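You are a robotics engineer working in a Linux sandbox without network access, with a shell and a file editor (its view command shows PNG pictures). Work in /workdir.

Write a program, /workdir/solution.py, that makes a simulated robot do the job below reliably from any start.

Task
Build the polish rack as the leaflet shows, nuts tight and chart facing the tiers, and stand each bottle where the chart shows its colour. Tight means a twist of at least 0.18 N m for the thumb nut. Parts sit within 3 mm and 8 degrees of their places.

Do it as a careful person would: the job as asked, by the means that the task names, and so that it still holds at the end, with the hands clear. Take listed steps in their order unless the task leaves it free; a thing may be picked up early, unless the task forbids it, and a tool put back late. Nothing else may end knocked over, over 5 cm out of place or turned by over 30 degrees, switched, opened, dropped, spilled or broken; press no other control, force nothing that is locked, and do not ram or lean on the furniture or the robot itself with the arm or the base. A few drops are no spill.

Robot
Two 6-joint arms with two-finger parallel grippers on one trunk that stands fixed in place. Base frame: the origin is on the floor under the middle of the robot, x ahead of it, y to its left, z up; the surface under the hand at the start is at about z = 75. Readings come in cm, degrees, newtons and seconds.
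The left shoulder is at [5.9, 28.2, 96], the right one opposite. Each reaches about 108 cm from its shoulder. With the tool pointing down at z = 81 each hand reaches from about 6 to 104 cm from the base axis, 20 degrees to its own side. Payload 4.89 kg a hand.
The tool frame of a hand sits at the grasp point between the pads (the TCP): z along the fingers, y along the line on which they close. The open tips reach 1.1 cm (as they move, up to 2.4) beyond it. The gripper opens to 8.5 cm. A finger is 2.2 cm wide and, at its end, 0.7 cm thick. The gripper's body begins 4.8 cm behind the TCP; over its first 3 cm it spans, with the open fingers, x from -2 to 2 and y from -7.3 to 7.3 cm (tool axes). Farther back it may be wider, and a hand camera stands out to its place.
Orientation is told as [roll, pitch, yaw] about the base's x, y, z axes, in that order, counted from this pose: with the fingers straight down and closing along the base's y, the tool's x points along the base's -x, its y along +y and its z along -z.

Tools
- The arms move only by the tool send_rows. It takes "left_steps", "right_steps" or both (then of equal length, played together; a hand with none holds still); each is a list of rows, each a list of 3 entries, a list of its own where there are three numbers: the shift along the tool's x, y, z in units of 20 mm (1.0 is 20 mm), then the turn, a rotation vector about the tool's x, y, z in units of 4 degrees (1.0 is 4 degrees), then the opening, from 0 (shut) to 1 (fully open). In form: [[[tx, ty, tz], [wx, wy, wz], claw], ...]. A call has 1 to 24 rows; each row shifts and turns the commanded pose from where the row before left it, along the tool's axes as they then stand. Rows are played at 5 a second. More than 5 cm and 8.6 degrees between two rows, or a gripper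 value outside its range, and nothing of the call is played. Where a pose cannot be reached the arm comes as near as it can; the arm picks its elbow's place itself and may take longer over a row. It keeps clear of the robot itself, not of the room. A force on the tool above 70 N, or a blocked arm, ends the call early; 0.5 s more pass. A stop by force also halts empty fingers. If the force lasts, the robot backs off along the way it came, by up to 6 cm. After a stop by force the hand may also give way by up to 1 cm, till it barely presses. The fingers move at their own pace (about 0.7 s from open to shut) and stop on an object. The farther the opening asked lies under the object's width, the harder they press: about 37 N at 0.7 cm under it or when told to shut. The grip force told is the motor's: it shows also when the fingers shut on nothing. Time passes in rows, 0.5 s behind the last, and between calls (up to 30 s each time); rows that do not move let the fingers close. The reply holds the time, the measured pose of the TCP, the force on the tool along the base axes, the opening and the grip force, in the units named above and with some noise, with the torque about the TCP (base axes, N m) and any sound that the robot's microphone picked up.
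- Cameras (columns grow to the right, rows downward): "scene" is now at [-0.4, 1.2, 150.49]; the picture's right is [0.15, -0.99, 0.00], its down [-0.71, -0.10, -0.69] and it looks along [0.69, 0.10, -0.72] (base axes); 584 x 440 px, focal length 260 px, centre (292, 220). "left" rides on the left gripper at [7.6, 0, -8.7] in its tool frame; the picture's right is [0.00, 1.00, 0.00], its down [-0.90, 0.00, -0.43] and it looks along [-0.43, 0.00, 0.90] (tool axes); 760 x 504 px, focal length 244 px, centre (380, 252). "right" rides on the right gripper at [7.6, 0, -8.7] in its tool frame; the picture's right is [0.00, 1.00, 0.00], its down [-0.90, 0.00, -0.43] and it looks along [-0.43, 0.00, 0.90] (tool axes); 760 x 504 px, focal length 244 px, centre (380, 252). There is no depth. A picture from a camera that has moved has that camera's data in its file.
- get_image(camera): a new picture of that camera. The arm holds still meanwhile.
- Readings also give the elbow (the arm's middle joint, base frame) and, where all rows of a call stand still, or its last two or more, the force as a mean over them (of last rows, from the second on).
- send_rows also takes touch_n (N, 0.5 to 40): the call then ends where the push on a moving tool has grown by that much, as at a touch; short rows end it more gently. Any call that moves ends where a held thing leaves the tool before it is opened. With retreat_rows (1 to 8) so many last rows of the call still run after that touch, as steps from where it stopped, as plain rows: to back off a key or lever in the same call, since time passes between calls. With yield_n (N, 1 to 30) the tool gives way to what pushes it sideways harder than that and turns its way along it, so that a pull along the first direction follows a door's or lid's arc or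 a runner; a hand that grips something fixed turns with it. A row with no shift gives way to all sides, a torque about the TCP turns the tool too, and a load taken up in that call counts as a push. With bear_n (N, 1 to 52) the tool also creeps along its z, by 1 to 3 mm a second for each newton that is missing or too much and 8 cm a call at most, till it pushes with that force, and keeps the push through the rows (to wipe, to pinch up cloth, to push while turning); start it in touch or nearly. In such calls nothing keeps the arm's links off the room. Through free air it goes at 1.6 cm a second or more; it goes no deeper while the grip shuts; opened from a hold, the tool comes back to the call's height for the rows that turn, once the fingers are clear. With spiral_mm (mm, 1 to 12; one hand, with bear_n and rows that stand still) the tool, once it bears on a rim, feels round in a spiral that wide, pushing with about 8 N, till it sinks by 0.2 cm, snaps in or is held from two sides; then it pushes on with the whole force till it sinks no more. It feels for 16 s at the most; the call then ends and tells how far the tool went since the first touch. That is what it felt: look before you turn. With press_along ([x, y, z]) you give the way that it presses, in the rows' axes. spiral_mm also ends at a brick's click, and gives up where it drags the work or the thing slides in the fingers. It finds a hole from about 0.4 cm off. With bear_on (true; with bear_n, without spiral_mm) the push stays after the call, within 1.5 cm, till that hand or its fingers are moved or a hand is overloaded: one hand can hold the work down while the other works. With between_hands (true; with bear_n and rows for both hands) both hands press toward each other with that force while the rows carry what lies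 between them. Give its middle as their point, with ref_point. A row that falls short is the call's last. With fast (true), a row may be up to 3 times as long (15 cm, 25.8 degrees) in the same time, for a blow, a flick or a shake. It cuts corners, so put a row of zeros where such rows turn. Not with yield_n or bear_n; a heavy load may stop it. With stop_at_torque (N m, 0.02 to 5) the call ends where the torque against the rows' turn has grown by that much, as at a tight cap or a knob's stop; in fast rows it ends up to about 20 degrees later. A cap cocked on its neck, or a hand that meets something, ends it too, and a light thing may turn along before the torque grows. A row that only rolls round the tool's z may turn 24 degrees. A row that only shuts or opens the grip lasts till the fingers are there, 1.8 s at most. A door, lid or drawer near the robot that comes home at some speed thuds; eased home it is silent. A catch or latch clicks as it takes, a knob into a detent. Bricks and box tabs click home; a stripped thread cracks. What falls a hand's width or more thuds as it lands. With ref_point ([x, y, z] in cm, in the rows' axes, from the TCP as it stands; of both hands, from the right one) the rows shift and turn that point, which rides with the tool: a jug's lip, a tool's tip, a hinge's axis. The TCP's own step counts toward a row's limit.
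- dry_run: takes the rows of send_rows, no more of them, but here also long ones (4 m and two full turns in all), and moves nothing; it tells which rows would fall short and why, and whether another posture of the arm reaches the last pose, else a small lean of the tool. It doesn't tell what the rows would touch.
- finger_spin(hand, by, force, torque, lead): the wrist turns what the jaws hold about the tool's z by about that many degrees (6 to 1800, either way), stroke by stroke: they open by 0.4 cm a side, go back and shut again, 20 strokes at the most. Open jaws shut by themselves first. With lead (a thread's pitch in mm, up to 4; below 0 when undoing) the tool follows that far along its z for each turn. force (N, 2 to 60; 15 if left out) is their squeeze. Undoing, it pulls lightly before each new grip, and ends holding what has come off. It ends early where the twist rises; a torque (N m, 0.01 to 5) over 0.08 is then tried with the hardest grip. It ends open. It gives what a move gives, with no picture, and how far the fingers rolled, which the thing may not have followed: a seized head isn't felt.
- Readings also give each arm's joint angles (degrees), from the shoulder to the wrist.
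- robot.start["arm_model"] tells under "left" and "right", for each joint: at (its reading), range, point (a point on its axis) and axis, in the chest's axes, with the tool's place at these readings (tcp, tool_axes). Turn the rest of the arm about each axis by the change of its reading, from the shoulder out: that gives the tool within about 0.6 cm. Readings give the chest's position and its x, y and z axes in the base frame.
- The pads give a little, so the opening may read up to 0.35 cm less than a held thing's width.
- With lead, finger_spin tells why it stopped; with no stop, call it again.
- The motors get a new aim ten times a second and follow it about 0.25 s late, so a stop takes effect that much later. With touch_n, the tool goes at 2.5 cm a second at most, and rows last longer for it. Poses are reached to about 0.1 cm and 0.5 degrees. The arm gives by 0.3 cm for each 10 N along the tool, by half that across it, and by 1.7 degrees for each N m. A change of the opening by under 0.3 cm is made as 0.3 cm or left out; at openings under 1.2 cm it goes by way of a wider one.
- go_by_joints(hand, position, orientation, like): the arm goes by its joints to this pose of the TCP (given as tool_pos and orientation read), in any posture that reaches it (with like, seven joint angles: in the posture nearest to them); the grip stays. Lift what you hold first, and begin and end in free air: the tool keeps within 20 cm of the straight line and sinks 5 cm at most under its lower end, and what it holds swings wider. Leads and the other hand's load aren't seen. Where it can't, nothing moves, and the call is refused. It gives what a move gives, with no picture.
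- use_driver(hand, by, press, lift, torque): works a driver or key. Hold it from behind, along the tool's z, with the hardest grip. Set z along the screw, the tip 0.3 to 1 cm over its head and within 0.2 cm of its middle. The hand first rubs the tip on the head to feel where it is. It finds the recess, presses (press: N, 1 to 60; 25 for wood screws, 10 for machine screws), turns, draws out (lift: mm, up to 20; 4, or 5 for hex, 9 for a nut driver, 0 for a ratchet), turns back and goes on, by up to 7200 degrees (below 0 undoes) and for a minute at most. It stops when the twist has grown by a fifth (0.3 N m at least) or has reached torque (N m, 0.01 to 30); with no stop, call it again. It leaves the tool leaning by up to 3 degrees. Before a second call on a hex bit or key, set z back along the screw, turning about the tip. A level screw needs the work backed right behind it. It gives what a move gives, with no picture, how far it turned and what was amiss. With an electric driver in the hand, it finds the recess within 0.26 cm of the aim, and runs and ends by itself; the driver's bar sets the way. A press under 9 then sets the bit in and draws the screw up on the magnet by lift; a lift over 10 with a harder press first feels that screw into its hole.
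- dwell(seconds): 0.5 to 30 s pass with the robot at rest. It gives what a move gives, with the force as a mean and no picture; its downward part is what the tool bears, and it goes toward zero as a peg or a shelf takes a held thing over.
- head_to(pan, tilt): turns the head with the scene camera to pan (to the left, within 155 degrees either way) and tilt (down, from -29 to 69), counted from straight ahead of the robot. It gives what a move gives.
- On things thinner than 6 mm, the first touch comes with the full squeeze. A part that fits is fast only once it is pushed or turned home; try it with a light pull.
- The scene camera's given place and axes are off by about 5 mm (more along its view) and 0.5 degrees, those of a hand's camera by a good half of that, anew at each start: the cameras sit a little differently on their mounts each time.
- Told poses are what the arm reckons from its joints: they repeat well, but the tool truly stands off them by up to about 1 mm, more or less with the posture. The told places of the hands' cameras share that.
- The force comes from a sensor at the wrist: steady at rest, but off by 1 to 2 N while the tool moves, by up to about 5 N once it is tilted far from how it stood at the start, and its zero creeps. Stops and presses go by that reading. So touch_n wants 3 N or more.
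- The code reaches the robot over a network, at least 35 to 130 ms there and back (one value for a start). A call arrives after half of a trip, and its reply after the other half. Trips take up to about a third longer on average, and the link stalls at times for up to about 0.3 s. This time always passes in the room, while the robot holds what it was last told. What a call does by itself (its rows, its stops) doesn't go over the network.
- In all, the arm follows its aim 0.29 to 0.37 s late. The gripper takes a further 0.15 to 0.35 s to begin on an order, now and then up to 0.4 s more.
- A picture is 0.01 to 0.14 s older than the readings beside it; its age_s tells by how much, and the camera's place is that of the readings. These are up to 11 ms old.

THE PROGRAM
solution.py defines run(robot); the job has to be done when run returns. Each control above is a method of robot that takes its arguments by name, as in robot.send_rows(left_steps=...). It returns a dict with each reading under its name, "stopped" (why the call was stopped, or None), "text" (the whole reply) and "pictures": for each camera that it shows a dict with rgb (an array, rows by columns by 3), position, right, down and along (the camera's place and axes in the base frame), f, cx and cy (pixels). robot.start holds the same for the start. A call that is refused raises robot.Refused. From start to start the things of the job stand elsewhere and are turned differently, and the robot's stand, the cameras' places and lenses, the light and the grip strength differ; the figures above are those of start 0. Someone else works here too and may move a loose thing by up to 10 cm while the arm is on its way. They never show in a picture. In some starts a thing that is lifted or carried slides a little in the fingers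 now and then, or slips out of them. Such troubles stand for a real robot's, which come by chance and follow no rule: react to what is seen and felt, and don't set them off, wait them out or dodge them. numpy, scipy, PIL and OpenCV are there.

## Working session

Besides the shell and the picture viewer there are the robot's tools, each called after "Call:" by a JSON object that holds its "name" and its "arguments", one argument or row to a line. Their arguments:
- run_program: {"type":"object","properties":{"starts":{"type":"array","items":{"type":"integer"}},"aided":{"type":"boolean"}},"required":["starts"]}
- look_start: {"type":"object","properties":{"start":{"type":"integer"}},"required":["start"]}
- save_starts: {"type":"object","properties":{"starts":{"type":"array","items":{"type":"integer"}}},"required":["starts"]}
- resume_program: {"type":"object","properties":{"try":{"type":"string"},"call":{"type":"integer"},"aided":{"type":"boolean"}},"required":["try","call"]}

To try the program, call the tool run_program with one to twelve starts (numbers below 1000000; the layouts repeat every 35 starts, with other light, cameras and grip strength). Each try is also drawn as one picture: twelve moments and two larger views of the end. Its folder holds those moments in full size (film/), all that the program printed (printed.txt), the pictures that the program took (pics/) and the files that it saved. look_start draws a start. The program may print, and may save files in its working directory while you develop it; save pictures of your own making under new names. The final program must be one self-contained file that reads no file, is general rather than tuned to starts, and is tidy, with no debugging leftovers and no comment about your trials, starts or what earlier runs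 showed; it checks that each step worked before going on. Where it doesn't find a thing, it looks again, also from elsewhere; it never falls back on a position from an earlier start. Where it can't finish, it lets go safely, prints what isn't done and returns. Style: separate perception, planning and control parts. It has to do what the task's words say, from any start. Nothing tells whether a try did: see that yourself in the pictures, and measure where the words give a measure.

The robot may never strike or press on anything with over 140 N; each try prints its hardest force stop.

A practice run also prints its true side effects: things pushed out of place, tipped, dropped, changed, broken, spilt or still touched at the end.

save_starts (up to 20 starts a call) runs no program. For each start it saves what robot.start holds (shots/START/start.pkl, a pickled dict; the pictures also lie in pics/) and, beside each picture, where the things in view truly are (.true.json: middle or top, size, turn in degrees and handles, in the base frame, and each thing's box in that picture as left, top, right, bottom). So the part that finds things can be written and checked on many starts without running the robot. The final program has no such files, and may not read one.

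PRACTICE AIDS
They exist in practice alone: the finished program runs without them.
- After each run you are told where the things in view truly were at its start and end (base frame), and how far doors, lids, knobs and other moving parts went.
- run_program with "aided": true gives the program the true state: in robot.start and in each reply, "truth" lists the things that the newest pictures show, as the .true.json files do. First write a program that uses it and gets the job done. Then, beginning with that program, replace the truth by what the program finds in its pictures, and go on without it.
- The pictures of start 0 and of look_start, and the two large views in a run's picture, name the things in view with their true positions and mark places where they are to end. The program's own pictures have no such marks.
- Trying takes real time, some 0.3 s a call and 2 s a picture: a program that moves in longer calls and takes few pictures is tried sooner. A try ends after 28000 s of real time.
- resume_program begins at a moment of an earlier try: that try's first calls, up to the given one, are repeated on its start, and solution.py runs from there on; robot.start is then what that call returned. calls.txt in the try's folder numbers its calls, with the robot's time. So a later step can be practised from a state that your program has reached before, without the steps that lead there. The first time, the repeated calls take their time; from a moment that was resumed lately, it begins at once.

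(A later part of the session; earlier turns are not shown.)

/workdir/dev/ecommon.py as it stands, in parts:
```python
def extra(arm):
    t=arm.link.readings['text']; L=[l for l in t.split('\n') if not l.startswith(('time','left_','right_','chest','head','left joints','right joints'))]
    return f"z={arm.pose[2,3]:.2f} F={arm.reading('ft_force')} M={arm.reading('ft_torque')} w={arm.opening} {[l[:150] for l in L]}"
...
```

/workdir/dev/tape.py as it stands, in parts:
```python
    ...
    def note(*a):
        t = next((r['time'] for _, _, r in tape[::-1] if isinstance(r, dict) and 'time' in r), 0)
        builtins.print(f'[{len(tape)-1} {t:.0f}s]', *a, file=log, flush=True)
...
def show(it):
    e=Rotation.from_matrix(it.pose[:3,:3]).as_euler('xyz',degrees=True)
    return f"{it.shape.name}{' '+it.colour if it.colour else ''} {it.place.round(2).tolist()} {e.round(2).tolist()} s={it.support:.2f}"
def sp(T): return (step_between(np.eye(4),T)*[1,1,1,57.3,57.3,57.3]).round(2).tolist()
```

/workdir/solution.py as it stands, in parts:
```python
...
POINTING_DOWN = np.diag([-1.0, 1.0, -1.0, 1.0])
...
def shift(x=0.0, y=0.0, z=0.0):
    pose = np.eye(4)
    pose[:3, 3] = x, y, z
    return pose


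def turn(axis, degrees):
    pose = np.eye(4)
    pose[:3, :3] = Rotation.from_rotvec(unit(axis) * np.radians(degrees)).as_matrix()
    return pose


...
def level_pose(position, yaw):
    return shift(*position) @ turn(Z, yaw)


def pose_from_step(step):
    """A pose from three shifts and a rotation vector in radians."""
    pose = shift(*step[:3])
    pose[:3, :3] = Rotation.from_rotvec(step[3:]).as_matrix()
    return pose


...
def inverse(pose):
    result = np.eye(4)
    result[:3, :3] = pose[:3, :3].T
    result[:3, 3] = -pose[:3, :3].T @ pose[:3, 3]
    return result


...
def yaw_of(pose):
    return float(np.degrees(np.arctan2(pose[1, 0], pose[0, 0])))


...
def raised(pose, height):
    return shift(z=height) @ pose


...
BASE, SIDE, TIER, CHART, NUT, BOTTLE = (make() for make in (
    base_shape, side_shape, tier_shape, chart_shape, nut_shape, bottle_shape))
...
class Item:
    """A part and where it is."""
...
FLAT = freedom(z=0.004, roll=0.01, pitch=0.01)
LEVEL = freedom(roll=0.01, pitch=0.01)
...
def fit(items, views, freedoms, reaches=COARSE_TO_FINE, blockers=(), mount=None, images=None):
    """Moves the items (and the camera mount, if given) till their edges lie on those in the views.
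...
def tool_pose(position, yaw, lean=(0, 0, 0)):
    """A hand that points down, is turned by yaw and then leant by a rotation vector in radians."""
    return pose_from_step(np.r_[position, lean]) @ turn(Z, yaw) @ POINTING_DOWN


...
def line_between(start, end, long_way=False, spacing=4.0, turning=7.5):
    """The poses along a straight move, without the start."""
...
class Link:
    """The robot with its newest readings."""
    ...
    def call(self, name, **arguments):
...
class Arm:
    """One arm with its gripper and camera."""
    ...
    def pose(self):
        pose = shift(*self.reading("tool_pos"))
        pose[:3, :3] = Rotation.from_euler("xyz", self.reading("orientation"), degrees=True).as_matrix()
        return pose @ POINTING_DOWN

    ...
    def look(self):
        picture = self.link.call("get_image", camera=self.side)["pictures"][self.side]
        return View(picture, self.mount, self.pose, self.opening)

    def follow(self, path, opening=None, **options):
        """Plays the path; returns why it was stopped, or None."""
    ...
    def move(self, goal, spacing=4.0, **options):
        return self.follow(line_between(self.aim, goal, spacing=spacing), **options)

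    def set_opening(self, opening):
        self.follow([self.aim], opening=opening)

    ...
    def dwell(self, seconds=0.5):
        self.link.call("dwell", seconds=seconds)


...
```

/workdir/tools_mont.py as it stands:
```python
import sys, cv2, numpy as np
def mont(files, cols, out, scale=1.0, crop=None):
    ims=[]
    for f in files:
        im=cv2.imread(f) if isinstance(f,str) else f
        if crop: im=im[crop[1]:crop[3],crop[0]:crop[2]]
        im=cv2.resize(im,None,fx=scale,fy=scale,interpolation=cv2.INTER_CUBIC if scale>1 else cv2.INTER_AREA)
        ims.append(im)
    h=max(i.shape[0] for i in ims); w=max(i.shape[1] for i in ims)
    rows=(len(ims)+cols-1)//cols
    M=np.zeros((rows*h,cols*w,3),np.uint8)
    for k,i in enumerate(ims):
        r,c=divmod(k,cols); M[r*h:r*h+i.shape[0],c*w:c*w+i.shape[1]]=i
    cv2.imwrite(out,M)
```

```bash
cd /workdir && cat dev/p5_planning.py dev/p6_control.py dev/tape.py devlib.py
```

```text
# =============================================================================
# Planning
# =============================================================================

class Kinematics:
    """One arm's chain of joints, as the robot describes it."""

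    def __init__(self, model, chest):
        self.moving = [index for index, (low, high) in enumerate(model["range"]) if high > low]
        self.rest = np.array(model["at"])[self.moving]
        self.limits = np.array(model["range"])[self.moving]
        self.points = transform(chest, np.array(model["point"])[self.moving])
        self.axes = unit(np.array(model["axis"])[self.moving] @ chest[:3, :3].T)
        self.tool = chest @ pose_from_axes(model["tcp"], *model["tool_axes"])

    def chain(self, joints):
        """The joints' points and axes, and the tool's pose."""
        turns = Rotation.from_rotvec(self.axes * np.radians(joints - self.rest)[:, None]).as_matrix()
        moved, points, axes = np.eye(4), [], []
        for point, axis, rotation in zip(self.points, self.axes, turns):
            points.append(transform(moved, point))
            axes.append(moved[:3, :3] @ axis)
            link = shift(*(point - rotation @ point))
            link[:3, :3] = rotation
            moved = moved @ link
        return np.array(points), np.array(axes), moved @ self.tool

    def solve(self, pose, joints):
        """The joint angles near the given ones that reach the pose; None where there are none."""
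        for _ in range(25):
            points, axes, tool = self.chain(joints)
            error = (step_between(tool, pose).reshape(2, 3) @ tool[:3, :3].T * [[1], [30]]).ravel()
            if np.abs(error).max() < 0.1:
                inside = (joints > self.limits[:, 0] + 3) & (joints < self.limits[:, 1] - 3)
                return joints if inside.all() else None
            jacobian = np.vstack([np.cross(axes, place_of(tool) - points).T, 30 * axes.T])
            step = np.degrees(np.linalg.solve(jacobian.T @ jacobian + np.eye(6), jacobian.T @ error))
            joints = joints + step / max(1, np.abs(step).max() / 25)
        return None

    def wrist_points(self, joints):
        """Points along the middle of the wrist and of the forearm's end."""
        points, axes, tool = self.chain(joints)
        first, second = points[3], points[4]
        third = transform(tool, (0, 0, (second - place_of(tool)) @ tool[:3, 2]))
        forearm = first + 0.4 * (points[2] - first)
        return np.concatenate([np.linspace(start, end, 4) for start, end in
                               ((forearm, first), (first, second), (second, third))])


WRIST_RADIUS = 6.0


def gap_to(item, points):
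    """The least distance from the points to the item; below zero where one lies inside."""
    local = transform(inverse(item.pose), points)
    gaps = [np.abs(local - (low + high) / 2) - (high - low) / 2 for low, high in item.shape.boxes]
    for centre, profile in item.shape.lathes:
        radial = np.linalg.norm((local - centre)[:, :2], axis=1)
        for (bottom, lower), (top, upper) in zip(profile, profile[1:]):
            gaps.append(np.column_stack([radial - max(lower, upper),
                                         np.abs(local[:, 2] - (bottom + top) / 2) - (top - bottom) / 2]))
    return min(float((np.linalg.norm(np.maximum(gap, 0), axis=1) + np.minimum(gap.max(axis=1), 0)).min()) for gap in gaps)


@functools.cache
def bounding_ball(shape):
    points = surface_points(shape)
    middle = (points.min(axis=0) + points.max(axis=0)) / 2
    return middle, float(np.linalg.norm(points - middle, axis=1).max())


def clearance(points, obstacles, enough=3.0):
    """The least gap between the points and the obstacles; it is not told beyond what is enough."""
    least = enough
    for item in obstacles:
        middle, radius = bounding_ball(item.shape)
        near = points[((points - transform(item.pose, middle)) ** 2).sum(axis=1) < (radius + max(least, 0)) ** 2]
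        if len(near):
            least = min(least, gap_to(item, near))
    return least


def hand_clearance(poses, opening, obstacles, load=None, enough=3.0):
    """The least gap to the obstacles and the table for a hand, with the points of its load, at these poses."""
    points = hand_points(round(opening, 1))
    if load is not None:
        points = np.concatenate([points, load])
    swept = np.concatenate([transform(pose, points) for pose in poses])
    return min(clearance(swept, obstacles, enough), swept[:, 2].min() - TABLE_Z)


def tool_pose(position, yaw, lean=(0, 0, 0)):
    """A hand that points down, is turned by yaw and then leant by a rotation vector in radians."""
    return pose_from_step(np.r_[position, lean]) @ turn(Z, yaw) @ POINTING_DOWN


def yaw_and_lean(pose):
    back = -pose[:3, 2]
    lean = unit(np.cross(Z, back)) * np.radians(angle_between(Z, back))
    return yaw_of(pose_from_step(np.r_[0, 0, 0, -lean]) @ pose @ POINTING_DOWN), lean


def line_between(start, end, long_way=False, spacing=4.0, turning=7.5):
    """The poses along a straight move, without the start."""
    (first_yaw, first_lean), (last_yaw, last_lean) = yaw_and_lean(start), yaw_and_lean(end)
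    swing = wrapped(last_yaw - first_yaw)
    if long_way:
        swing -= 360 * np.sign(swing)
    degrees = np.hypot(swing, np.degrees(np.linalg.norm(last_lean - first_lean)))
    count = int(max(1, np.ceil(distance(start, end) / spacing), np.ceil(degrees / turning)))
    return [tool_pose(place_of(start) + share * (place_of(end) - place_of(start)), first_yaw + share * swing,
                      first_lean + share * (last_lean - first_lean)) for share in np.arange(1, count + 1) / count]


def joints_after(kinematics, joints, path, obstacles=()):
    """The joint angles at the path's end; None if the arm cannot follow it or its wrist would touch something."""
    for pose in [*path[3::4], path[-1]]:
        joints = kinematics.solve(pose, joints)
        if joints is None:
            return None
        wrist = kinematics.wrist_points(joints)
        if min(clearance(wrist, obstacles, WRIST_RADIUS + 1), wrist[:, 2].min() - TABLE_Z) < WRIST_RADIUS:
            return None
    return joints


def can_reach(kinematics, joints, start, goal, obstacles=()):
    """Whether the arm can turn to the goal one way round or the other and stand there."""
    for long_way in (False, True):
        end = joints_after(kinematics, joints, line_between(start, goal, long_way))
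        if end is not None:
            return joints_after(kinematics, end, [goal], obstacles) is not None
    return False


def plan_route(kinematics, joints, start, goal, opening, obstacles, load=None):
    """The lowest route up, across and down that keeps clear of the obstacles; None if there is none."""
    margin = min(2.0, *(hand_clearance([pose], opening, obstacles, load) - 0.1 for pose in (start, goal)))
    for height in (None, *(max(start[2, 3], goal[2, 3]) + np.arange(0, 30, 3))):
        over_start, over_goal = (pose if height is None else raised(pose, height - pose[2, 3]) for pose in (start, goal))
        for long_way in (False, True):
            across = line_between(over_start, over_goal, long_way)
            up = line_between(start, over_start) if distance(start, over_start) > 0.01 else []
            down = line_between(over_goal, goal) if distance(goal, over_goal) > 0.01 else []
            if joints_after(kinematics, joints, up + across + down, obstacles) is None:
                continue
            checked = line_between(over_start, over_goal, long_way, spacing=1.2, turning=5.0)
            wanted = margin if height is None and distance(start, goal) < 8 else 2.0
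            if hand_clearance(checked, opening, obstacles, load) >= wanted:
                return up + across + down
            break
    return None


def looking_at(target, eye, yaw):
    """The tool pose that puts the hand's camera at the eye, with the target in the picture's open part."""
    along = unit(np.subtract(target, eye))
    right = unit(np.cross(Z, heading(yaw)) - along * (np.cross(Z, heading(yaw)) @ along))
    return pose_from_axes(eye, right, np.cross(along, right), along) @ turn(X, -18) @ inverse(CAMERA_IN_TOOL)


# =============================================================================
# Control
# =============================================================================

class Setback(Exception):
    """A step did not come out as meant; it may be tried again."""


class Link:
    """The robot with its newest readings."""

    def __init__(self, robot):
        self.robot = robot
        self.readings = dict(robot.start)

    def call(self, name, **arguments):
        try:
            reply = getattr(self.robot, name)(**arguments)
        except self.robot.Refused as refusal:
            raise Setback(f"the robot refused {name}: {refusal}") from refusal
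        self.readings.update(reply)
        return reply


class Arm:
    """One arm with its gripper and camera."""

    MOST_ROWS = 24

    def __init__(self, link, side):
        self.link, self.side = link, side
        chest = pose_from_axes(link.readings["chest position"], *link.readings["chest axes"])
        self.kinematics = Kinematics(link.readings["arm_model"][side], chest)
        self.mount = Mount()
        self.aim = self.pose
        self.asked_opening = min(self.opening, FULL_OPENING)

    def reading(self, name):
        return np.array(self.link.readings[f"{self.side}_{name}"], float)

    @property
    def pose(self):
        pose = shift(*self.reading("tool_pos"))
        pose[:3, :3] = Rotation.from_euler("xyz", self.reading("orientation"), degrees=True).as_matrix()
        return pose @ POINTING_DOWN

    @property
    def joints(self):
        return self.reading("joint angles")[self.kinematics.moving]

    @property
    def opening(self):
        return float(self.reading("gripper_width"))

    def look(self):
        picture = self.link.call("get_image", camera=self.side)["pictures"][self.side]
        return View(picture, self.mount, self.pose, self.opening)

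    def follow(self, path, opening=None, **options):
        """Plays the path; returns why it was stopped, or None."""
        if opening is not None:
            self.asked_opening = float(np.clip(opening, 0, FULL_OPENING))
        for first in range(0, len(path), self.MOST_ROWS):
            part = path[first:first + self.MOST_ROWS]
            steps = [step_between(before, after) for before, after in zip([self.aim, *part], part)]
            rows = [[(step[:3] / 2).tolist(), (np.degrees(step[3:]) / 4).tolist(), self.asked_opening / FULL_OPENING]
                    for step in steps]
            stopped = self.link.call("send_rows", **{f"{self.side}_steps": rows}, **options)["stopped"]
            self.track_aim(part[-1], trusted=not stopped and "bear_n" not in options)
            if stopped:
                return stopped
        return None

    def track_aim(self, expected, trusted):
        """Keeps track of the commanded pose, about which the measured one scatters."""
        near = distance(expected, self.pose) < 0.25 and turn_between(expected, self.pose) < 1.0
        share = 0.2 if trusted and near else 1.0
        self.aim = expected @ pose_from_step(share * step_between(expected, self.pose))

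    def move(self, goal, spacing=4.0, **options):
        return self.follow(line_between(self.aim, goal, spacing=spacing), **options)

    def set_opening(self, opening):
        self.follow([self.aim], opening=opening)

    def stand_still(self, rows=1, **options):
        return self.follow([self.aim] * rows, **options)

    def dwell(self, seconds=0.5):
        self.link.call("dwell", seconds=seconds)




# ---- development only: record replies for offline replay
_run = run
def run(robot):
    import pickle, traceback
    tape = []
    def strip(reply):
        r = dict(reply)
        r['pictures'] = {c: {k: (v if k != 'rgb' else int(np.asarray(v, np.int64).sum())) for k, v in p.items()} for c, p in reply.get('pictures', {}).items()}
        return r
    class Rec:
        start = robot.start
        Refused = robot.Refused
        def __getattr__(self, name):
            def f(**kw):
                try: r = getattr(robot, name)(**kw)
                except robot.Refused as e:
                    tape.append((name, kw, str(e))); raise
                tape.append((name, kw, strip(r))); return r
            return f
    tape.append(('start', {}, strip(robot.start)))
    log = open('log.txt', 'w')
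    import builtins
    def note(*a):
        t = next((r['time'] for _, _, r in tape[::-1] if isinstance(r, dict) and 'time' in r), 0)
        builtins.print(f'[{len(tape)-1} {t:.0f}s]', *a, file=log, flush=True)
    globals()['note'] = note
    try: _run(Rec())
    except Exception: note(traceback.format_exc()); print(traceback.format_exc()[-600:])
    finally: pickle.dump(tape, open('tape.pkl', 'wb'))
def show(it):
    e=Rotation.from_matrix(it.pose[:3,:3]).as_euler('xyz',degrees=True)
    return f"{it.shape.name}{' '+it.colour if it.colour else ''} {it.place.round(2).tolist()} {e.round(2).tolist()} s={it.support:.2f}"
def sp(T): return (step_between(np.eye(4),T)*[1,1,1,57.3,57.3,57.3]).round(2).tolist()
import glob, json, pickle, sys, os, time
for _f in sorted(glob.glob('/workdir/dev/p[0-9]*.py')): exec(compile(open(_f).read(),_f,'exec'))
import tools_v
from tools_mont import mont
def file_view(f, mount, opening=8.5):
    d=tools_v.load(f)
    cam=pose_from_axes(d['position'],d['right'],d['down'],d['along'])
    v=View(d,mount,None if 'scene' in f else cam@inverse(CAMERA_IN_TOOL),opening); v.file=f
    return v
def overlay(view, items, zoom=2, blockers=(), crop=True, mask=False, pad=15):
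    im=np.clip(view.rgb[...,::-1],0,255).astype(np.uint8).copy()
    if mask: im[view.open==0]=im[view.open==0]//2+np.array([0,0,90],np.uint8)
    im=cv2.resize(im,None,fx=zoom,fy=zoom,interpolation=cv2.INTER_CUBIC); al=[]
    for it in items:
        _,P,N,r=visible_edges(view,it,[*items,*blockers])
        if not len(P): continue
        uv=view.project(P)[0]; o,s=search_edges(view,uv,N,r,2); al.append(uv)
        for p,oo,ss in zip(uv,o,s):
            c=(0,255,0) if ss>2.5 and abs(oo)<1 else (0,0,255)
            cv2.circle(im,tuple(np.round(((p+0.5)*zoom-0.5)*16).astype(int).tolist()),14,c,-1,cv2.LINE_AA,4)
    if crop and al:
        al=np.concatenate(al); lo=np.maximum((al.min(0)-pad)*zoom,0).astype(int); hi=((al.max(0)+pad)*zoom).astype(int)
        im=im[lo[1]:hi[1],lo[0]:hi[0]]
    return im
def show(it):
    e=Rotation.from_matrix(it.pose[:3,:3]).as_euler('xyz',degrees=True)
    return f"{it.shape.name}{' '+it.colour if it.colour else ''} {it.place.round(2).tolist()} {e.round(2).tolist()} s={it.support:.2f}"
def fitto(ims,w=620,h=460):
    return [cv2.resize(i,None,fx=min(w/i.shape[1],h/i.shape[0]),fy=min(w/i.shape[1],h/i.shape[0]),interpolation=cv2.INTER_AREA) for i in ims]
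def measure(items, views, maker, params, rounds=10, free=FREE, blockers=()):
    """params: list of (global name, index or None). returns after printing"""
    G=globals()
    def get(p):
        v=G[p[0]]; return v if p[1] is None else (v[p[1]] if not isinstance(p[1],tuple) else v[p[1][0]][p[1][1]])
    def put(p,x):
        if p[1] is None: G[p[0]]=x
        elif isinstance(p[1],tuple): v=[list(r) for r in G[p[0]]]; v[p[1][0]][p[1][1]]=x; G[p[0]]=v
        else: v=list(G[p[0]]); v[p[1]]=x; G[p[0]]=tuple(v)
    def alledges(sh,eye): return np.concatenate([sh.edges,*(lathe_outline(*l,eye) for l in sh.lathes)])
    for r in range(rounds):
        reach=[8,6,5,4,3,3][r] if r<6 else 2
        sh=maker()
        for it in items: it.shape=sh
        alts=[]
        for p in params:
            x=get(p); put(p,x+1e-4); alts.append(maker()); put(p,x)
        n=len(params)+6*len(items); A=np.eye(n)*1.0; b=np.zeros(n)
        for k,it in enumerate(items):
            A[len(params)+6*k:len(params)+6*k+6,len(params)+6*k:len(params)+6*k+6]+=np.diag(1/free**2)
            for v in views:
                num,P,N,ris=visible_edges(v,it,[*items,*blockers])
                if len(P)<6: continue
                uv=v.project(P)[0]; o,s=search_edges(v,uv,N,ris,reach)
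                w=np.clip((s-1.5)/10,0,1)/(1+(o/(0.25*reach))**2)
                J=np.zeros((len(P),n)); J[:,len(params)+6*k:len(params)+6*k+6]=edge_slopes(v,it,P,N)[:,:6]
                eye=transform(inverse(it.pose),v.eye); n0=len(alledges(sh,eye))
                for j,a in enumerate(alts):
                    E=alledges(a,eye)
                    if len(E)==n0: J[:,j]=((v.project(transform(it.pose,E[num,0]))[0]-uv)*N).sum(1)/1e-4
                A+=J.T@(J*w[:,None]); b+=J.T@(w*o)
        d=np.linalg.solve(A,b)
        for p,x in zip(params,d): put(p,get(p)+x)
        for k,it in enumerate(items): it.pose=it.pose@pose_from_step(d[len(params)+6*k:][:6])
    print({f'{p[0]}{"" if p[1] is None else p[1]}':round(float(get(p)),3) for p in params})
    fit(items,views,[free]*len(items),FINE,blockers)
    for i in items: print('  ',show(i))
```

```bash
cd /workdir && cat dev/ecommon.py dev/e4.py dev/e5.py dev/e6.py
```

```text
def extra(arm):
    t=arm.link.readings['text']; L=[l for l in t.split('\n') if not l.startswith(('time','left_','right_','chest','head','left joints','right joints'))]
    return f"z={arm.pose[2,3]:.2f} F={arm.reading('ft_force')} M={arm.reading('ft_torque')} w={arm.opening} {[l[:150] for l in L]}"
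def truth(robot,name): return [t for t in robot.start['truth'] if t['name']==name]
def go(arm,goal,obs,load=None,opening=None):
    p=plan_route(arm.kinematics,arm.joints,arm.aim,goal,arm.opening,obs,load)
    r=arm.follow(p,opening=opening)
    if r: note('STOP',r)

def insert(arm,goal,above,push,seat=0.5):
    arm.move(raised(goal,above),spacing=1); arm.dwell(); note(' settled',sp(inverse(raised(goal,above))@arm.pose))
    r=arm.move(raised(goal,-0.1),spacing=0.25,touch_n=4); note(' down',bool(r),sp(inverse(goal)@arm.pose))
    if arm.pose[2,3]-goal[2,3]>seat:
        arm.look()
        r=arm.stand_still(3,bear_n=push,spiral_mm=3); note(' spiral',sp(inverse(goal)@arm.pose),extra(arm))
    r=arm.stand_still(6,bear_n=push); note(' push',r,sp(inverse(goal)@arm.pose),extra(arm))
def extra(arm):
    t=arm.link.readings['text']; L=[l for l in t.split('\n') if not l.startswith(('time','left_','right_','chest','head','left joints','right joints'))]
    return f"z={arm.pose[2,3]:.2f} F={arm.reading('ft_force')} M={arm.reading('ft_torque')} w={arm.opening} {L}"
def truth(robot,name): return [t for t in robot.start['truth'] if t['name']==name]
def go(arm,goal,obs,load=None,opening=None):
    p=plan_route(arm.kinematics,arm.joints,arm.pose,goal,arm.opening,obs,load)
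    r=arm.follow(p,opening=opening)
    if r: note('STOP',r)
def insert(arm,goal,above,push):
    arm.settle(raised(goal,above)); note(' settled',sp(inverse(raised(goal,above))@arm.pose))
    arm.look()
    r=arm.move(raised(goal,-0.1),spacing=0.25,touch_n=5); note(' down',r,round(arm.pose[2,3]-goal[2,3],2),extra(arm))
    if arm.pose[2,3]-goal[2,3]>0.5:
        r=arm.stand_still(3,bear_n=push,spiral_mm=3); note(' spiral',r,sp(inverse(goal)@arm.pose),extra(arm))
    r=arm.stand_still(8,bear_n=push); note(' push',r,sp(inverse(goal)@arm.pose),extra(arm))
    arm.look()
def run(robot):
    link=Link(robot); L=Arm(link,'left'); R=Arm(link,'right')
    t=truth(robot,'slotted rack base')[0]; base=Item(BASE,level_pose((*t['centre'][:2],76.6),t['yaw']+90))
    tiers=[Item(TIER,level_pose((*t['centre'][:2],75.9),t['yaw']+90)) for t in truth(robot,'bottle tier')]
    sides=[Item(SIDE,level_pose((*t['centre'][:2],77.5),t['yaw']+90)) for t in truth(robot,'stepped side')]
    obs=[base]+tiers+sides
    R.move(tool_pose((52,-30,108),0))
    V=[]
    for p,y in [((66,42,102),0),((64,36,98),90),((62,14,98),-90),((66,14,92),0)]:
        go(L,tool_pose(p,y),obs); V.append(L.look())
    fit([base]+tiers,V,[FLAT]*4,mount=L.mount,blockers=obs); note('mount',sp(L.mount.error))
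    fit(sides,V,[FREE]*2,blockers=obs)
    for i in obs: note(show(i))
    for side,y in zip(sorted(sides,key=lambda s:s.place[1]),(-HALF_SPAN,HALF_SPAN)):
        grasp=shift(1.2,0,7.6)@POINTING_DOWN
        go(L,raised(side.pose@grasp,10),obs,opening=3.2)
        v=L.look(); fit([side],V+[v],[FREE],FINE,blockers=obs); note(show(side))
        r=L.move(side.pose@grasp,spacing=1,touch_n=8); note('at grasp',r,extra(L))
        L.set_opening(0); note('shut',extra(L))
        hold=inverse(L.pose)@side.pose; note('hold',sp(grasp@hold))
        r=L.move(raised(L.pose,3),spacing=0.5); note('lift',r,extra(L))
        goal=base.pose@shift(y=y)
        go(L,raised(goal@grasp,4),[o for o in obs if o is not side],load=transform(hold,surface_points(SIDE)))
        v=L.look(); side.pose=L.pose@hold
        fit([side,base],[v],[FREE,FLAT],blockers=obs); note('in hand',sp(grasp@inverse(L.pose)@side.pose),side.support,show(base))
        side.pose=L.pose@inverse(grasp)
        fit([side,base],[v],[freedom(.3,.02,.3,.1,3,.1),FLAT],blockers=obs); note('in hand',sp(grasp@inverse(L.pose)@side.pose),side.support,show(base))
        hold=inverse(L.pose)@side.pose; goal=base.pose@shift(y=y)
        insert(L,goal@inverse(hold),1.5,20)
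        r=L.move(raised(L.pose,1.0),spacing=0.1,touch_n=6); note('pull',r,extra(L))
        L.move(goal@inverse(hold),spacing=0.2,touch_n=10)
        L.set_opening(3.2); L.move(raised(L.pose,12)); side.pose=goal
        v=L.look(); fit([side,base],[v],[FREE,FLAT],blockers=obs); note('placed',sp(inverse(base.pose)@side.pose),side.support,show(base))
    for k,tier in enumerate(sorted(tiers,key=lambda s:s.place[1])):
        grasp=shift(0,0,2.6)@turn(Z,-90)@POINTING_DOWN
        go(L,raised(tier.pose@grasp,6),obs,opening=5.6)
        v=L.look(); fit([tier],[v],[FLAT],blockers=obs); note(show(tier))
        r=L.move(tier.pose@grasp,spacing=1,touch_n=8); note('at grasp',r,extra(L))
        L.set_opening(0); note('shut',extra(L))
        hold=inverse(L.pose)@tier.pose; note('hold',sp(grasp@hold))
        r=L.move(raised(L.pose,3),spacing=1); note('lift',r,extra(L))
        rel=shift(PEG_XS[k],0,STEP_HEIGHTS[k]); goal=base.pose@rel
        go(L,raised(goal@grasp,3),[o for o in obs if o is not tier],load=transform(hold,surface_points(TIER)))
        v=L.look(); tier.pose=L.pose@hold
        fit([tier,base]+sides,[v],[FREE,FLAT]+[freedom(.05,.05,.02,1,.1,.3)]*2,blockers=obs); note('in hand',sp(grasp@inverse(L.pose)@tier.pose),tier.support,show(base),[sp(inverse(base.pose)@s.pose) for s in sides])
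        hold=inverse(L.pose)@tier.pose; goal=base.pose@rel
        insert(L,goal@inverse(hold),1.7,20)
        L.set_opening(5.6); L.move(raised(L.pose,10)); tier.pose=goal
        v=L.look(); fit([tier,base],[v],[FREE,FLAT],blockers=obs); note('placed',sp(inverse(base.pose@rel)@tier.pose),tier.support,show(base))
    go(L,tool_pose((55,40,108),0),obs)
def run(robot):
    note(robot.start.keys()); robot.start.setdefault('arm_model',ARM_MODEL)
    link=Link(robot); L=Arm(link,'left'); R=Arm(link,'right')
    base=Item(BASE,level_pose((62.83,10.47,76.6),-1))
    sides=[Item(SIDE,base.pose@shift(0,y,0.06)) for y in (-8.3,8.3)]
    tiers=[Item(TIER,base.pose@shift(x,0,z+0.12)) for x,z in zip(PEG_XS,STEP_HEIGHTS)]
    bs=[Item(BOTTLE,level_pose((x,y,75.9),0)) for x,y in [(57.9,-24.7),(56.4,-7.5),(71.6,-11.2),(57.2,-18.5),(69.5,-4.9),(61.5,-12.7),(52.4,-12.9),(68.1,-18.9),(61.5,-6.5)]]
    ch=Item(CHART,level_pose((61.5,-30.7,75.9),-90))
    nuts=[Item(NUT,level_pose((52.0,-25,75.9),0)),Item(NUT,level_pose((63.6,-21.45,75.9),0))]
    obs=[base,ch]+sides+tiers+bs+nuts
    V=[]
    for p,y in [((62,-24,100),-90),((60,-20,96),0),((62,-12,100),90),((60,8,104),0)]:
        go(R,tool_pose(p,y),obs); V.append(R.look())
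        e=[sp(inverse(R.aim)@R.pose)]
        for k in range(2): R.dwell(); e.append(sp(inverse(R.aim)@R.pose))
        note(e)
    fit([base,ch]+tiers+nuts,V,[FLAT]*2+[FREE]*3+[FLAT]*2,mount=R.mount,blockers=obs); note('mount',sp(R.mount.error))
    for i in [base,ch]+nuts: note(show(i))
    note([sp(inverse(base.pose)@t.pose) for t in tiers])
    for by in (45,90,180):
        t=link.readings['time']; R.follow([R.aim],opening=2.6); r=link.call('finger_spin',hand='right',by=by,lead=0.8); note(by,r['time']-t,sp(inverse(R.aim)@R.pose),extra(R)); R.aim=R.pose
    grasp=shift(0,0,8.0)@turn(Z,90)@POINTING_DOWN
    go(R,raised(ch.pose@grasp,7),obs,opening=2.6)
    v=R.look(); fit([ch],[v],[FLAT],blockers=obs); note(show(ch))
    r=R.move(ch.pose@grasp,spacing=1,touch_n=8); R.set_opening(0); note('shut',r,extra(R))
    hold=inverse(R.pose)@ch.pose
    R.move(raised(R.aim,3),spacing=1)
    rel=shift(STUD_X,0,STEP_HEIGHTS[3]+0.06)
    go(R,raised(base.pose@rel@grasp,3.2),[o for o in obs if o is not ch],load=transform(hold,surface_points(CHART)))
    v=R.look(); ch.pose=R.pose@hold
    fit([ch]+tiers+sides,[v],[FREE]+[FLAT]*3+[FREE]*2,blockers=obs); note('in hand',sp(grasp@inverse(R.pose)@ch.pose),ch.support,[sp(inverse(base.pose)@s.pose) for s in sides+tiers])
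    hold=inverse(R.pose)@ch.pose
    stud=np.mean([transform(s.pose,(STUD_X,0,12.9)) for s in sides],axis=0); goal=base.pose@rel; note(stud-place_of(goal)); goal[:2,3]=stud[:2]
    insert(R,goal@inverse(hold),2.6,15)
    R.look()
    R.set_opening(2.6); R.move(raised(R.aim,8)); ch.pose=goal
    v=R.look(); fit([ch],[v],[FREE],blockers=obs); note('placed',sp(inverse(goal)@ch.pose),ch.support)
    nut=nuts[0]
    grasp=shift(0,0,3.0)@turn(Z,0)@POINTING_DOWN
    go(R,raised(nut.pose@grasp,6),obs,opening=3.8)
    v=R.look(); fit([nut],[v],[FLAT],blockers=obs); note(show(nut))
    r=R.move(nut.pose@grasp,spacing=1,touch_n=8); R.set_opening(0); note('shut',r,extra(R))
    hold=inverse(R.pose)@nut.pose
    R.move(raised(R.aim,3),spacing=1)
    top=ch.pose@shift(0,-8.3,2.2)@turn(Z,90)
    go(R,raised(top@grasp,1.5),[o for o in obs if o is not nut],load=transform(hold,surface_points(NUT)))
    v=R.look(); nut.pose=R.pose@hold
    fit([nut,ch],[v],[freedom(.3,.05,.1,.1,1,.01),freedom(.3,.3,.02,.05,.05,.2)],blockers=obs); note('in hand',sp(grasp@inverse(R.pose)@nut.pose),nut.support,sp(inverse(goal)@ch.pose),ch.support)
    hold=inverse(R.pose)@nut.pose; top=ch.pose@shift(0,-8.3,2.2)@turn(Z,90); g=top@inverse(hold)
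    R.move(raised(g,0.3),spacing=1)
    r=R.move(raised(g,-1.5),spacing=0.2,touch_n=4); note(' down',sp(inverse(g)@R.pose),extra(R)); R.look()
    r=R.stand_still(3,bear_n=8,spiral_mm=2); note(' spiral',sp(inverse(g)@R.pose),extra(R)); R.look()
    for by in (45,90,360):
        t=link.readings['time']; r=link.call('finger_spin',hand='right',by=by,lead=0.8,torque=0.25); note(by,r['time']-t,sp(inverse(g)@R.pose),extra(R)); R.aim=R.pose
        v=R.look(); fit([nut],[v],[LEVEL],blockers=[ch]); note(sp(inverse(top)@nut.pose),nut.support)
def run(robot):
    link=Link(robot); L=Arm(link,'left'); R=Arm(link,'right')
    R.mount.error=pose_from_step(np.array([-0.09,-0.09,-0.18,0,-.0019,.0012]))
    R.asked_opening=0
    base=Item(BASE,level_pose((62.83,10.47,76.6),-1))
    ch=Item(CHART,base.pose@shift(6.9,0,13.05))
    top=ch.pose@shift(0,-8.3,2.1)@turn(Z,90)
    nut=Item(NUT,R.pose@POINTING_DOWN@shift(z=-3.2))
    def see():
        v=R.look(); fit([nut],[v],[LEVEL],blockers=[ch]); note('nut',sp(inverse(top)@nut.pose)[:3],round(nut.support,2),'hand',sp(inverse(top)@R.pose@POINTING_DOWN))
    see()
    R.follow([R.aim@turn(Z,-22),R.aim@turn(Z,-44)],bear_n=4); note(extra(R))
    R.follow([R.aim@turn(Z,a) for a in (22,44,66,88)],bear_n=4); note(extra(R))
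    R.set_opening(3.4); see()
    for k in range(12):
        t=link.readings['time']
        p=nut.place+[0,0,3.05]; y=yaw_of(top)
        mid=tool_pose(p,y); path=line_between(R.aim,mid@turn(Z,44))
        R.follow(path); path=[]; 
        for n in range(6):
            R.follow([mid@turn(Z,a) for a in (22,0,-22,-44)]); R.set_opening(2.0); a=extra(R)
            r=R.follow([mid@turn(Z,a)@shift(z=0.005*(a+44)/22) for a in (-22,0,22,44)],stop_at_torque=0.1); mid=mid@shift(z=0.02)
            if n in (0,5) or r: note(a,'|',extra(R))
            R.set_opening(3.4)
            if r: break
        note('dt',link.readings['time']-t); see()
        if r or k==2: break
    R.follow(line_between(R.aim,tool_pose(nut.place+[0,0,3.05],y)@turn(Z,-20)))
    t=link.readings['time']; g=R.pose; r=link.call('finger_spin',hand='right',by=60,lead=0.8,torque=0.25); note(r['time']-t,sp(inverse(g)@R.pose),extra(R)); see()
```

```bash
cd /workdir && cat runs/009_start0/log.txt; ls runs/009_start0 runs/009_start0/pics; tail -30 runs/009_start0/calls.txt; tail -12 runs/008_start0/log.txt; cat runs/009_start0/printed.txt | head -40
```

```text
[1 262s] nut [-0.16, -0.05, 0.03] 0.93 hand [-0.17, 0.0, 3.23, -0.0, -0.6, -0.1]
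[2 264s] z=94.98 F=[ 1.6 -0.3  2.3] M=[ 0.11  0.11 -0.03] w=2.65 []
[3 265s] z=94.18 F=[ 0.9 -0.3  2.4] M=[-0.01  0.15  0.02] w=2.65 []
[5 267s] nut [0.31, -0.46, -1.11] 0.27 hand [-0.15, 0.0, 2.32, 0.19, -0.63, -44.0]
[9 273s] z=93.64 F=[-1.1 -1.   0.1] M=[ 0.05  0.22 -0.02] w=2.72 [] | z=93.64 F=[ 0.6 -1.4 -0.1] M=[-0.04  0.14  0.01] w=2.67 []
[29 305s] z=93.65 F=[-1.2 -0.9  2.9] M=[0.01 0.24 0.  ] w=2.65 [] | z=93.63 F=[-0.1 -1.5  1.8] M=[-0.15  0.07  0.02] w=2.6 []
[30 306s] dt 39.19999999999999
[31 306s] nut [0.06, -0.08, -0.87] 0.8 hand [0.35, -0.43, 1.81, -0.19, 0.08, -44.0]
[35 312s] z=93.92 F=[ 0.6 -0.5 -0.7] M=[ 0.04  0.12 -0.02] w=2.6 [] | z=93.90 F=[-0.1 -0.5  0. ] M=[0.02 0.08 0.01] w=2.6 []
[55 343s] z=93.87 F=[ 0.4 -0.4  0. ] M=[ 0.03  0.03 -0.01] w=2.67 [] | z=93.82 F=[ 0.3 -0.2  2.3] M=[0.   0.09 0.  ] w=2.67 []
[56 345s] dt 38.700000000000045
[57 345s] nut [0.07, -0.1, -1.0] 0.77 hand [0.05, -0.04, 1.99, 0.1, -0.04, -44.0]
[61 350s] z=93.81 F=[ 0.2 -0.7  0.3] M=[ 0.06  0.05 -0.01] w=2.67 [] | z=93.79 F=[-0.2 -0.8 -0.1] M=[0.1 0.1 0. ] w=2.67 []
[81 380s] z=93.71 F=[ 0.4 -1.   0.1] M=[ 0.15  0.08 -0.01] w=2.67 [] | z=93.69 F=[ 0.5 -0.2 -0.4] M=[0.01 0.07 0.02] w=2.67 []
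[82 382s] dt 37.599999999999966
[83 382s] nut [0.01, -0.05, -1.03] 0.71 hand [0.08, -0.07, 1.94, -0.23, -0.02, -43.8]
[85 392s] 7.100000000000023 [-0.02, 0.05, 0.02, 0.1, 0.1, 59.9] z=93.79 F=[ 0.7  0.  -0.2] M=[-0.03  0.08 -0.01] w=4.07 ['fingers rolled: 60.0', 'strokes: 1']
[86 392s] nut [-0.01, -0.05, -1.02] 0.75 hand [0.01, -0.04, 2.04, -0.13, -0.06, -40.0]
runs/009_start0:
calls.txt
film
film.png
log.txt
pics
printed.txt
solution.py
tape.pkl

runs/009_start0/pics:
188_right.json
188_right.png
193_right.json
193_right.png
221_right.json
221_right.png
249_right.json
249_right.png
277_right.json
277_right.png
281_right.json
281_right.png
211 344.7 s get_image
212 345.7 s send_rows
213 347.3 s send_rows
214 348.9 s send_rows
215 350.4 s send_rows
216 351.8 s send_rows
217 353.3 s send_rows
218 354.7 s send_rows
219 356.2 s send_rows
220 357.6 s send_rows
221 359.1 s send_rows
222 360.5 s send_rows
223 362.1 s send_rows
224 363.9 s send_rows
225 365.4 s send_rows
226 366.8 s send_rows
227 368.3 s send_rows
228 369.7 s send_rows
229 371.2 s send_rows
230 372.6 s send_rows
231 374.6 s send_rows
232 375.9 s send_rows
233 377.5 s send_rows
234 378.8 s send_rows
235 380.4 s send_rows
236 382.2 s send_rows
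237 382.4 s get_image
238 385.0 s send_rows
239 392.1 s finger_spin
240 392.2 s get_image
[39 245s] placed [0.0, -0.09, 0.12, 0.37, -0.0, -0.07] 0.9365671641791045
[41 250s] nut [52.02, -25.05, 75.9] [0.0, 0.0, -0.0] s=0.90
[43 254s] shut None z=79.10 F=[ 0.5 -0.3  0.9] M=[0.01 0.04 0.  ] w=2.65 []
[46 260s] in hand [-0.03, -0.02, -0.22, 0.01, 0.5, -0.3] 0.7727272727272727 [-0.0, -0.14, 0.12, 0.37, -0.0, -0.07] 0.7272727272727273
[48 262s]  down [-0.0, -0.08, 0.07, -0.01, 0.27, 0.24] z=94.97 F=[ 0.9 -0.8  0.9] M=[ 0.08  0.11 -0.01] w=2.65 ["stopped in row 5 (right hand): the force on the tool changed by as much as was asked; the commanded pose now lies on the row's line, as far along as t"]
[50 280s]  spiral [-0.14, -0.17, 0.08, -0.2, 0.07, 0.94] z=94.97 F=[-1.9 -1.2  8. ] M=[0.14 0.06 0.  ] w=2.65 ['the right tool went since the first touch: [0.13, 0.09, 0.0]']
[52 286s] 45 6.300000000000011 [-0.1, -0.16, 0.52, -0.14, 0.09, 44.85] z=94.53 F=[0.1 0.  0. ] M=[-0.05  0.01 -0.03] w=3.92 ['fingers rolled: 45.0', 'strokes: 1']
[53 286s] [0.12, -0.05, 1.17, 0.01, 0.67, -0.24] 0.16304347826086957
[54 302s] 90 16.30000000000001 [-0.14, -0.12, 0.55, 0.93, -0.43, 95.94] z=94.50 F=[-0.8 -0.8  0.6] M=[0.06 0.05 0.04] w=3.96 ['fingers rolled: 70.0', 'strokes: 2', 'stopped: the twist at the wrist rose to the torque asked for']
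[55 302s] [0.16, -0.45, 0.67, 0.01, 0.67, -0.24] 0.30434782608695654
[56 316s] 360 13.5 [-0.2, -0.04, 0.41, 1.85, -2.26, 117.69] z=94.64 F=[-0.4 -0.8 -0.4] M=[0.06 0.06 0.04] w=4.05 ['fingers rolled: 21.0', 'strokes: 2', 'stopped: the twist at the wrist rose to the torque asked for']
[57 316s] [0.06, -0.55, 0.54, 0.01, 0.67, -0.24] 0.2391304347826087
```

View /workdir/start0/pics/000_scene.png

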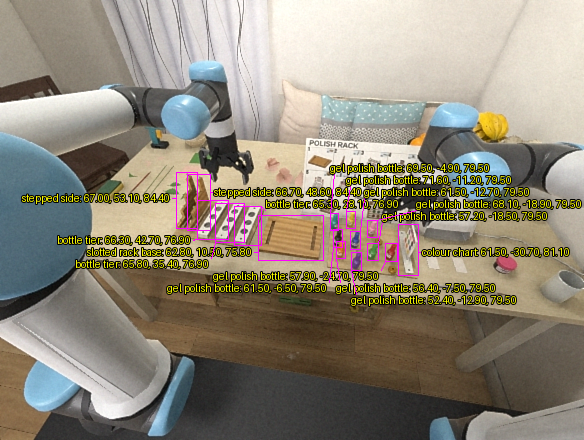

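```bash
cd /workdir && cat tools_mont.py tools_v.py && python3 -c "
import cv2,numpy as np
ims=[cv2.imread(f'runs/009_start0/pics/{n}_right.png') for n in (188,193,221,249,277,281)]
ims=[cv2.resize(i[230:440,260:500],None,fx=2,fy=2,interpolation=cv2.INTER_CUBIC) for i in ims]
cv2.imwrite('tmp/a.png',np.vstack([np.hstack(ims[:3]),np.hstack(ims[3:])]))
"
```

```text
import sys, cv2, numpy as np
def mont(files, cols, out, scale=1.0, crop=None):
    ims=[]
    for f in files:
        im=cv2.imread(f) if isinstance(f,str) else f
        if crop: im=im[crop[1]:crop[3],crop[0]:crop[2]]
        im=cv2.resize(im,None,fx=scale,fy=scale,interpolation=cv2.INTER_CUBIC if scale>1 else cv2.INTER_AREA)
        ims.append(im)
    h=max(i.shape[0] for i in ims); w=max(i.shape[1] for i in ims)
    rows=(len(ims)+cols-1)//cols
    M=np.zeros((rows*h,cols*w,3),np.uint8)
    for k,i in enumerate(ims):
        r,c=divmod(k,cols); M[r*h:r*h+i.shape[0],c*w:c*w+i.shape[1]]=i
    cv2.imwrite(out,M)
import json, cv2, numpy as np, glob, pickle
from tools_mont import mont
def load(f):
    d=json.load(open(f[:-4]+'.json'))
    for k in ('position','right','down','along'): d[k]=np.array(d[k],float)
    d['bgr']=cv2.imread(f); d['rgb']=d['bgr'][...,::-1].copy(); return d
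def proj(d,P):
    Q=np.asarray(P,float)-d['position']; z=Q@d['along']
    return np.stack([d['cx']+d['f']*(Q@d['right'])/z, d['cy']+d['f']*(Q@d['down'])/z],-1)
def rect(d,o,ex,ey,xr,yr,ppc=50,grid=1.0,off=-0.5):
    xs=np.arange(xr[0],xr[1],1/ppc); ys=np.arange(yr[1],yr[0],-1/ppc)
    P=np.array(o)+xs[None,:,None]*np.array(ex)+ys[:,None,None]*np.array(ey)
    uv=(proj(d,P)+off).astype(np.float32)
    im=cv2.remap(d['bgr'],uv[...,0],uv[...,1],cv2.INTER_CUBIC)
    if grid:
        ov=im.copy()
        for x in np.arange(np.ceil(xr[0]),xr[1],grid):
            u=int(round((x-xr[0])*ppc)); cv2.line(ov,(u,0),(u,im.shape[0]),(255,255,0),1)
        for y in np.arange(np.ceil(yr[0]),yr[1],grid):
            v=int(round((yr[1]-y)*ppc)); cv2.line(ov,(0,v),(im.shape[1],v),(255,255,0),1)
        im=cv2.addWeighted(im,0.7,ov,0.3,0)
        for x in np.arange(np.ceil(xr[0]),xr[1],grid):
            cv2.putText(im,'%g'%x,(int((x-xr[0])*ppc)+2,12),0,0.4,(0,0,255),1)
        for y in np.arange(np.ceil(yr[0]),yr[1],grid):
            cv2.putText(im,'%g'%y,(2,int((yr[1]-y)*ppc)-2),0,0.4,(0,0,255),1)
    return im
def dirv(a): return np.array([np.cos(np.radians(a)),np.sin(np.radians(a)),0])
```

View /workdir/tmp/a.png

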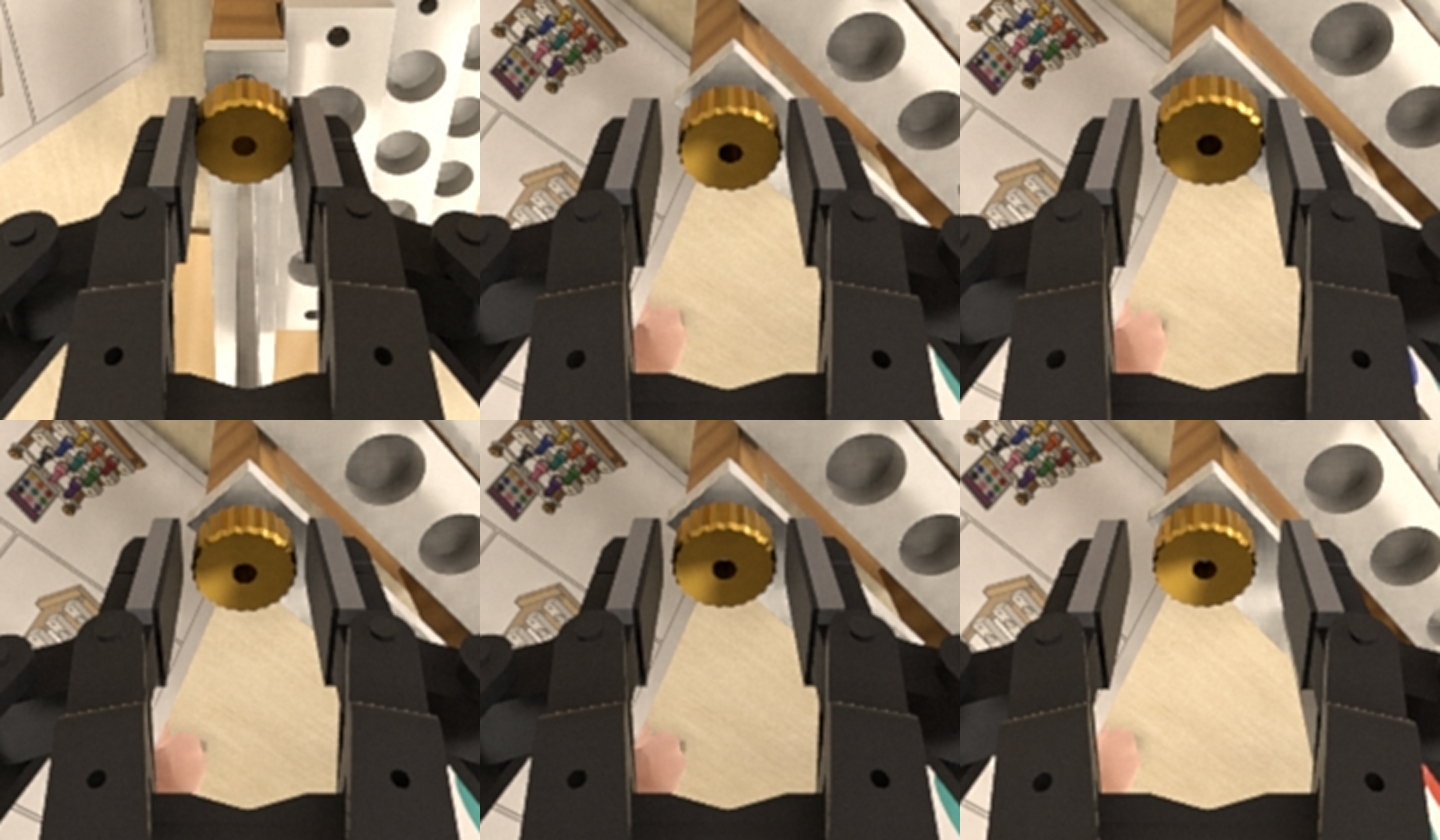

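```bash
cd /workdir && cat > build.sh <<'EOF'
#!/bin/bash
# usage: build.sh [extra dev files...]   (none: the final program)
cd /workdir
if [ $# -eq 0 ]; then cat dev/p[0-9]*.py > solution.py; else cat dev/p[0-9]*.py "$@" dev/tape.py > solution.py; fi
python3 -m py_compile solution.py && wc -l solution.py
EOF
chmod +x build.sh
cat > dev/e7.py <<'EOF'
def run(robot):
    link=Link(robot); L=Arm(link,'left'); R=Arm(link,'right')
    R.mount.error=pose_from_step(np.array([-0.09,-0.09,-0.18,0,-.0019,.0012]))
    base=Item(BASE,level_pose((62.83,10.47,76.6),-1))
    ch=Item(CHART,base.pose@shift(6.9,0,13.05))
    top=ch.pose@shift(0,-8.3,2.1)@turn(Z,90)
    nut=Item(NUT,top@shift(z=-1.03))
    def see():
        v=R.look(); fit([nut,ch],[v],[LEVEL,FLAT]); note('nut',sp(inverse(top)@nut.pose)[:3],round(nut.support,2),'hand',sp(inverse(top)@R.pose@POINTING_DOWN),show(ch))
    y=yaw_of(top)
    for by in (540,540,540,540):
        R.follow(line_between(R.aim,tool_pose(nut.place+[0,0,3.0],y)@turn(Z,-45)),opening=3.6)
        t=link.readings['time']; g=R.pose; r=link.call('finger_spin',hand='right',by=by,lead=0.8,torque=0.25); note(r['time']-t,sp(inverse(g)@R.pose),extra(R)); R.aim=R.pose; R.asked_opening=R.opening
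        see()
        if 'stopped' in r['text']: break
    R.follow(line_between(R.aim,tool_pose(nut.place+[0,0,3.0],y)@turn(Z,-20)),opening=3.6)
    R.set_opening(0); note(extra(R))
    r=R.follow([R.aim@turn(Z,a) for a in range(2,41,2)],stop_at_torque=0.2); note(extra(R),sp(inverse(top)@R.pose@POINTING_DOWN))
    R.dwell(); note(extra(R))
    R.set_opening(3.6); see()
    R.move(raised(R.aim,8)); see()
EOF
./build.sh dev/ecommon.py dev/e7.py
```

```text
910 solution.py
```

Call:
{"name": "resume_program", "arguments": {
  "try": "009_start0",
  "call": 240,
  "aided": true
}}

```text
start 0: the program ran to its end; ended at 428 s after 11 calls; force stops 0; side effects: none; picture: runs/010_start0/film.png
truly, at the start (base frame, cm): slotted rack base middle [62.8, 10.5, 75.8], turned -91.0 degrees; stepped side middle [67.0, 53.1, 84.4], turned -94.0 degrees; stepped side middle [66.7, 48.6, 84.4], turned -94.0 degrees; bottle tier middle [66.3, 42.7, 76.9], turned -5.0 degrees; bottle tier middle [65.8, 35.4, 76.9], turned -4.0 degrees; bottle tier middle [65.3, 28.1, 76.9], turned -3.0 degrees; gel polish bottle middle [57.9, -24.7, 79.5], turned -156.0 degrees; gel polish bottle middle [56.4, -7.5, 79.5], turned -132.0 degrees; gel polish bottle middle [71.6, -11.2, 79.5], turned -141.0 degrees; gel polish bottle middle [57.2, -18.5, 79.5], turned -172.0 degrees; gel polish bottle middle [69.5, -4.9, 79.5], turned -23.0 degrees; gel polish bottle middle [61.5, -12.7, 79.5], turned -98.0 degrees; gel polish bottle middle [52.4, -12.9, 79.5], turned 59.0 degrees; gel polish bottle middle [68.1, -18.9, 79.5], turned -74.0 degrees; gel polish bottle middle [61.5, -6.5, 79.5], turned -110.0 degrees; colour chart middle [61.5, -30.7, 81.1], turned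 180.0 degrees
truly, at the end (base frame, cm): slotted rack base middle [62.8, 11.1, 75.8], turned -96.0 degrees; stepped side middle [63.6, 19.4, 83.7], turned -96.0 degrees; stepped side middle [62.0, 2.8, 83.6], turned -96.0 degrees; bottle tier middle [66.0, 10.8, 85.6], turned -95.0 degrees; bottle tier middle [61.4, 11.2, 82.4], turned -96.0 degrees; bottle tier middle [56.8, 11.6, 79.2], turned -96.0 degrees; gel polish bottle middle [57.9, -24.7, 79.5], turned -156.0 degrees; gel polish bottle middle [56.4, -7.5, 79.5], turned -132.0 degrees; gel polish bottle middle [71.6, -11.2, 79.5], turned -141.0 degrees; gel polish bottle middle [57.2, -18.5, 79.5], turned -172.0 degrees; gel polish bottle middle [69.5, -4.9, 79.5], turned -23.0 degrees; gel polish bottle middle [61.5, -12.7, 79.5], turned -98.0 degrees; gel polish bottle middle [52.4, -12.9, 79.5], turned 59.0 degrees; gel polish bottle middle [68.1, -18.9, 79.5], turned -74.0 degrees; gel polish bottle middle [61.5, -6.5, 79.5], turned -110.0 degrees; colour chart middle [69.7, 10.4, 94.9], turned -95.0 degrees
```

```bash
cd /workdir; cat runs/010*/log.txt
```

```text
[2 415s] 19.200000000000045 [-0.19, -0.0, -0.06, 1.3, -0.72, 118.4] z=93.83 F=[-0.8 -1.3 -0.1] M=[0.1  0.   0.03] w=4.05 ['fingers rolled: 148.0', 'strokes: 3', 'stopped: the twist at the wrist rose to the torque asked for']
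[3 415s] nut [-0.15, 0.07, -0.88] 0.22 hand [0.15, 0.11, 2.08, -0.71, -0.94, -73.7] chart [69.53, 10.05, 89.65] [0.0, 0.0, -4.94] s=0.46
[5 420s] z=93.92 F=[-1.   0.   0.6] M=[ 0.05  0.06 -0.02] w=2.65 []
[6 424s] z=93.89 F=[-2.1 -0.4  0.4] M=[0.   0.3  0.01] w=2.65 [] [-0.13, 0.09, 2.14, 0.22, 0.06, -20.1]
[7 426s] z=93.89 F=[-1.9 -0.3  0.9] M=[0.   0.33 0.  ] w=2.65 []
[9 427s] nut [0.02, 0.47, -1.24] 0.82 hand [-0.12, 0.04, 2.11, -0.23, -0.16, -20.1] chart [68.98, 10.04, 89.65] [0.0, 0.0, -1.33] s=0.53
[11 428s] nut [-0.1, 0.79, -0.91] 0.89 hand [-0.18, 0.03, 10.08, -0.33, -0.15, -20.1] chart [68.67, 11.19, 89.65] [0.0, 0.0, 3.53] s=0.62
```

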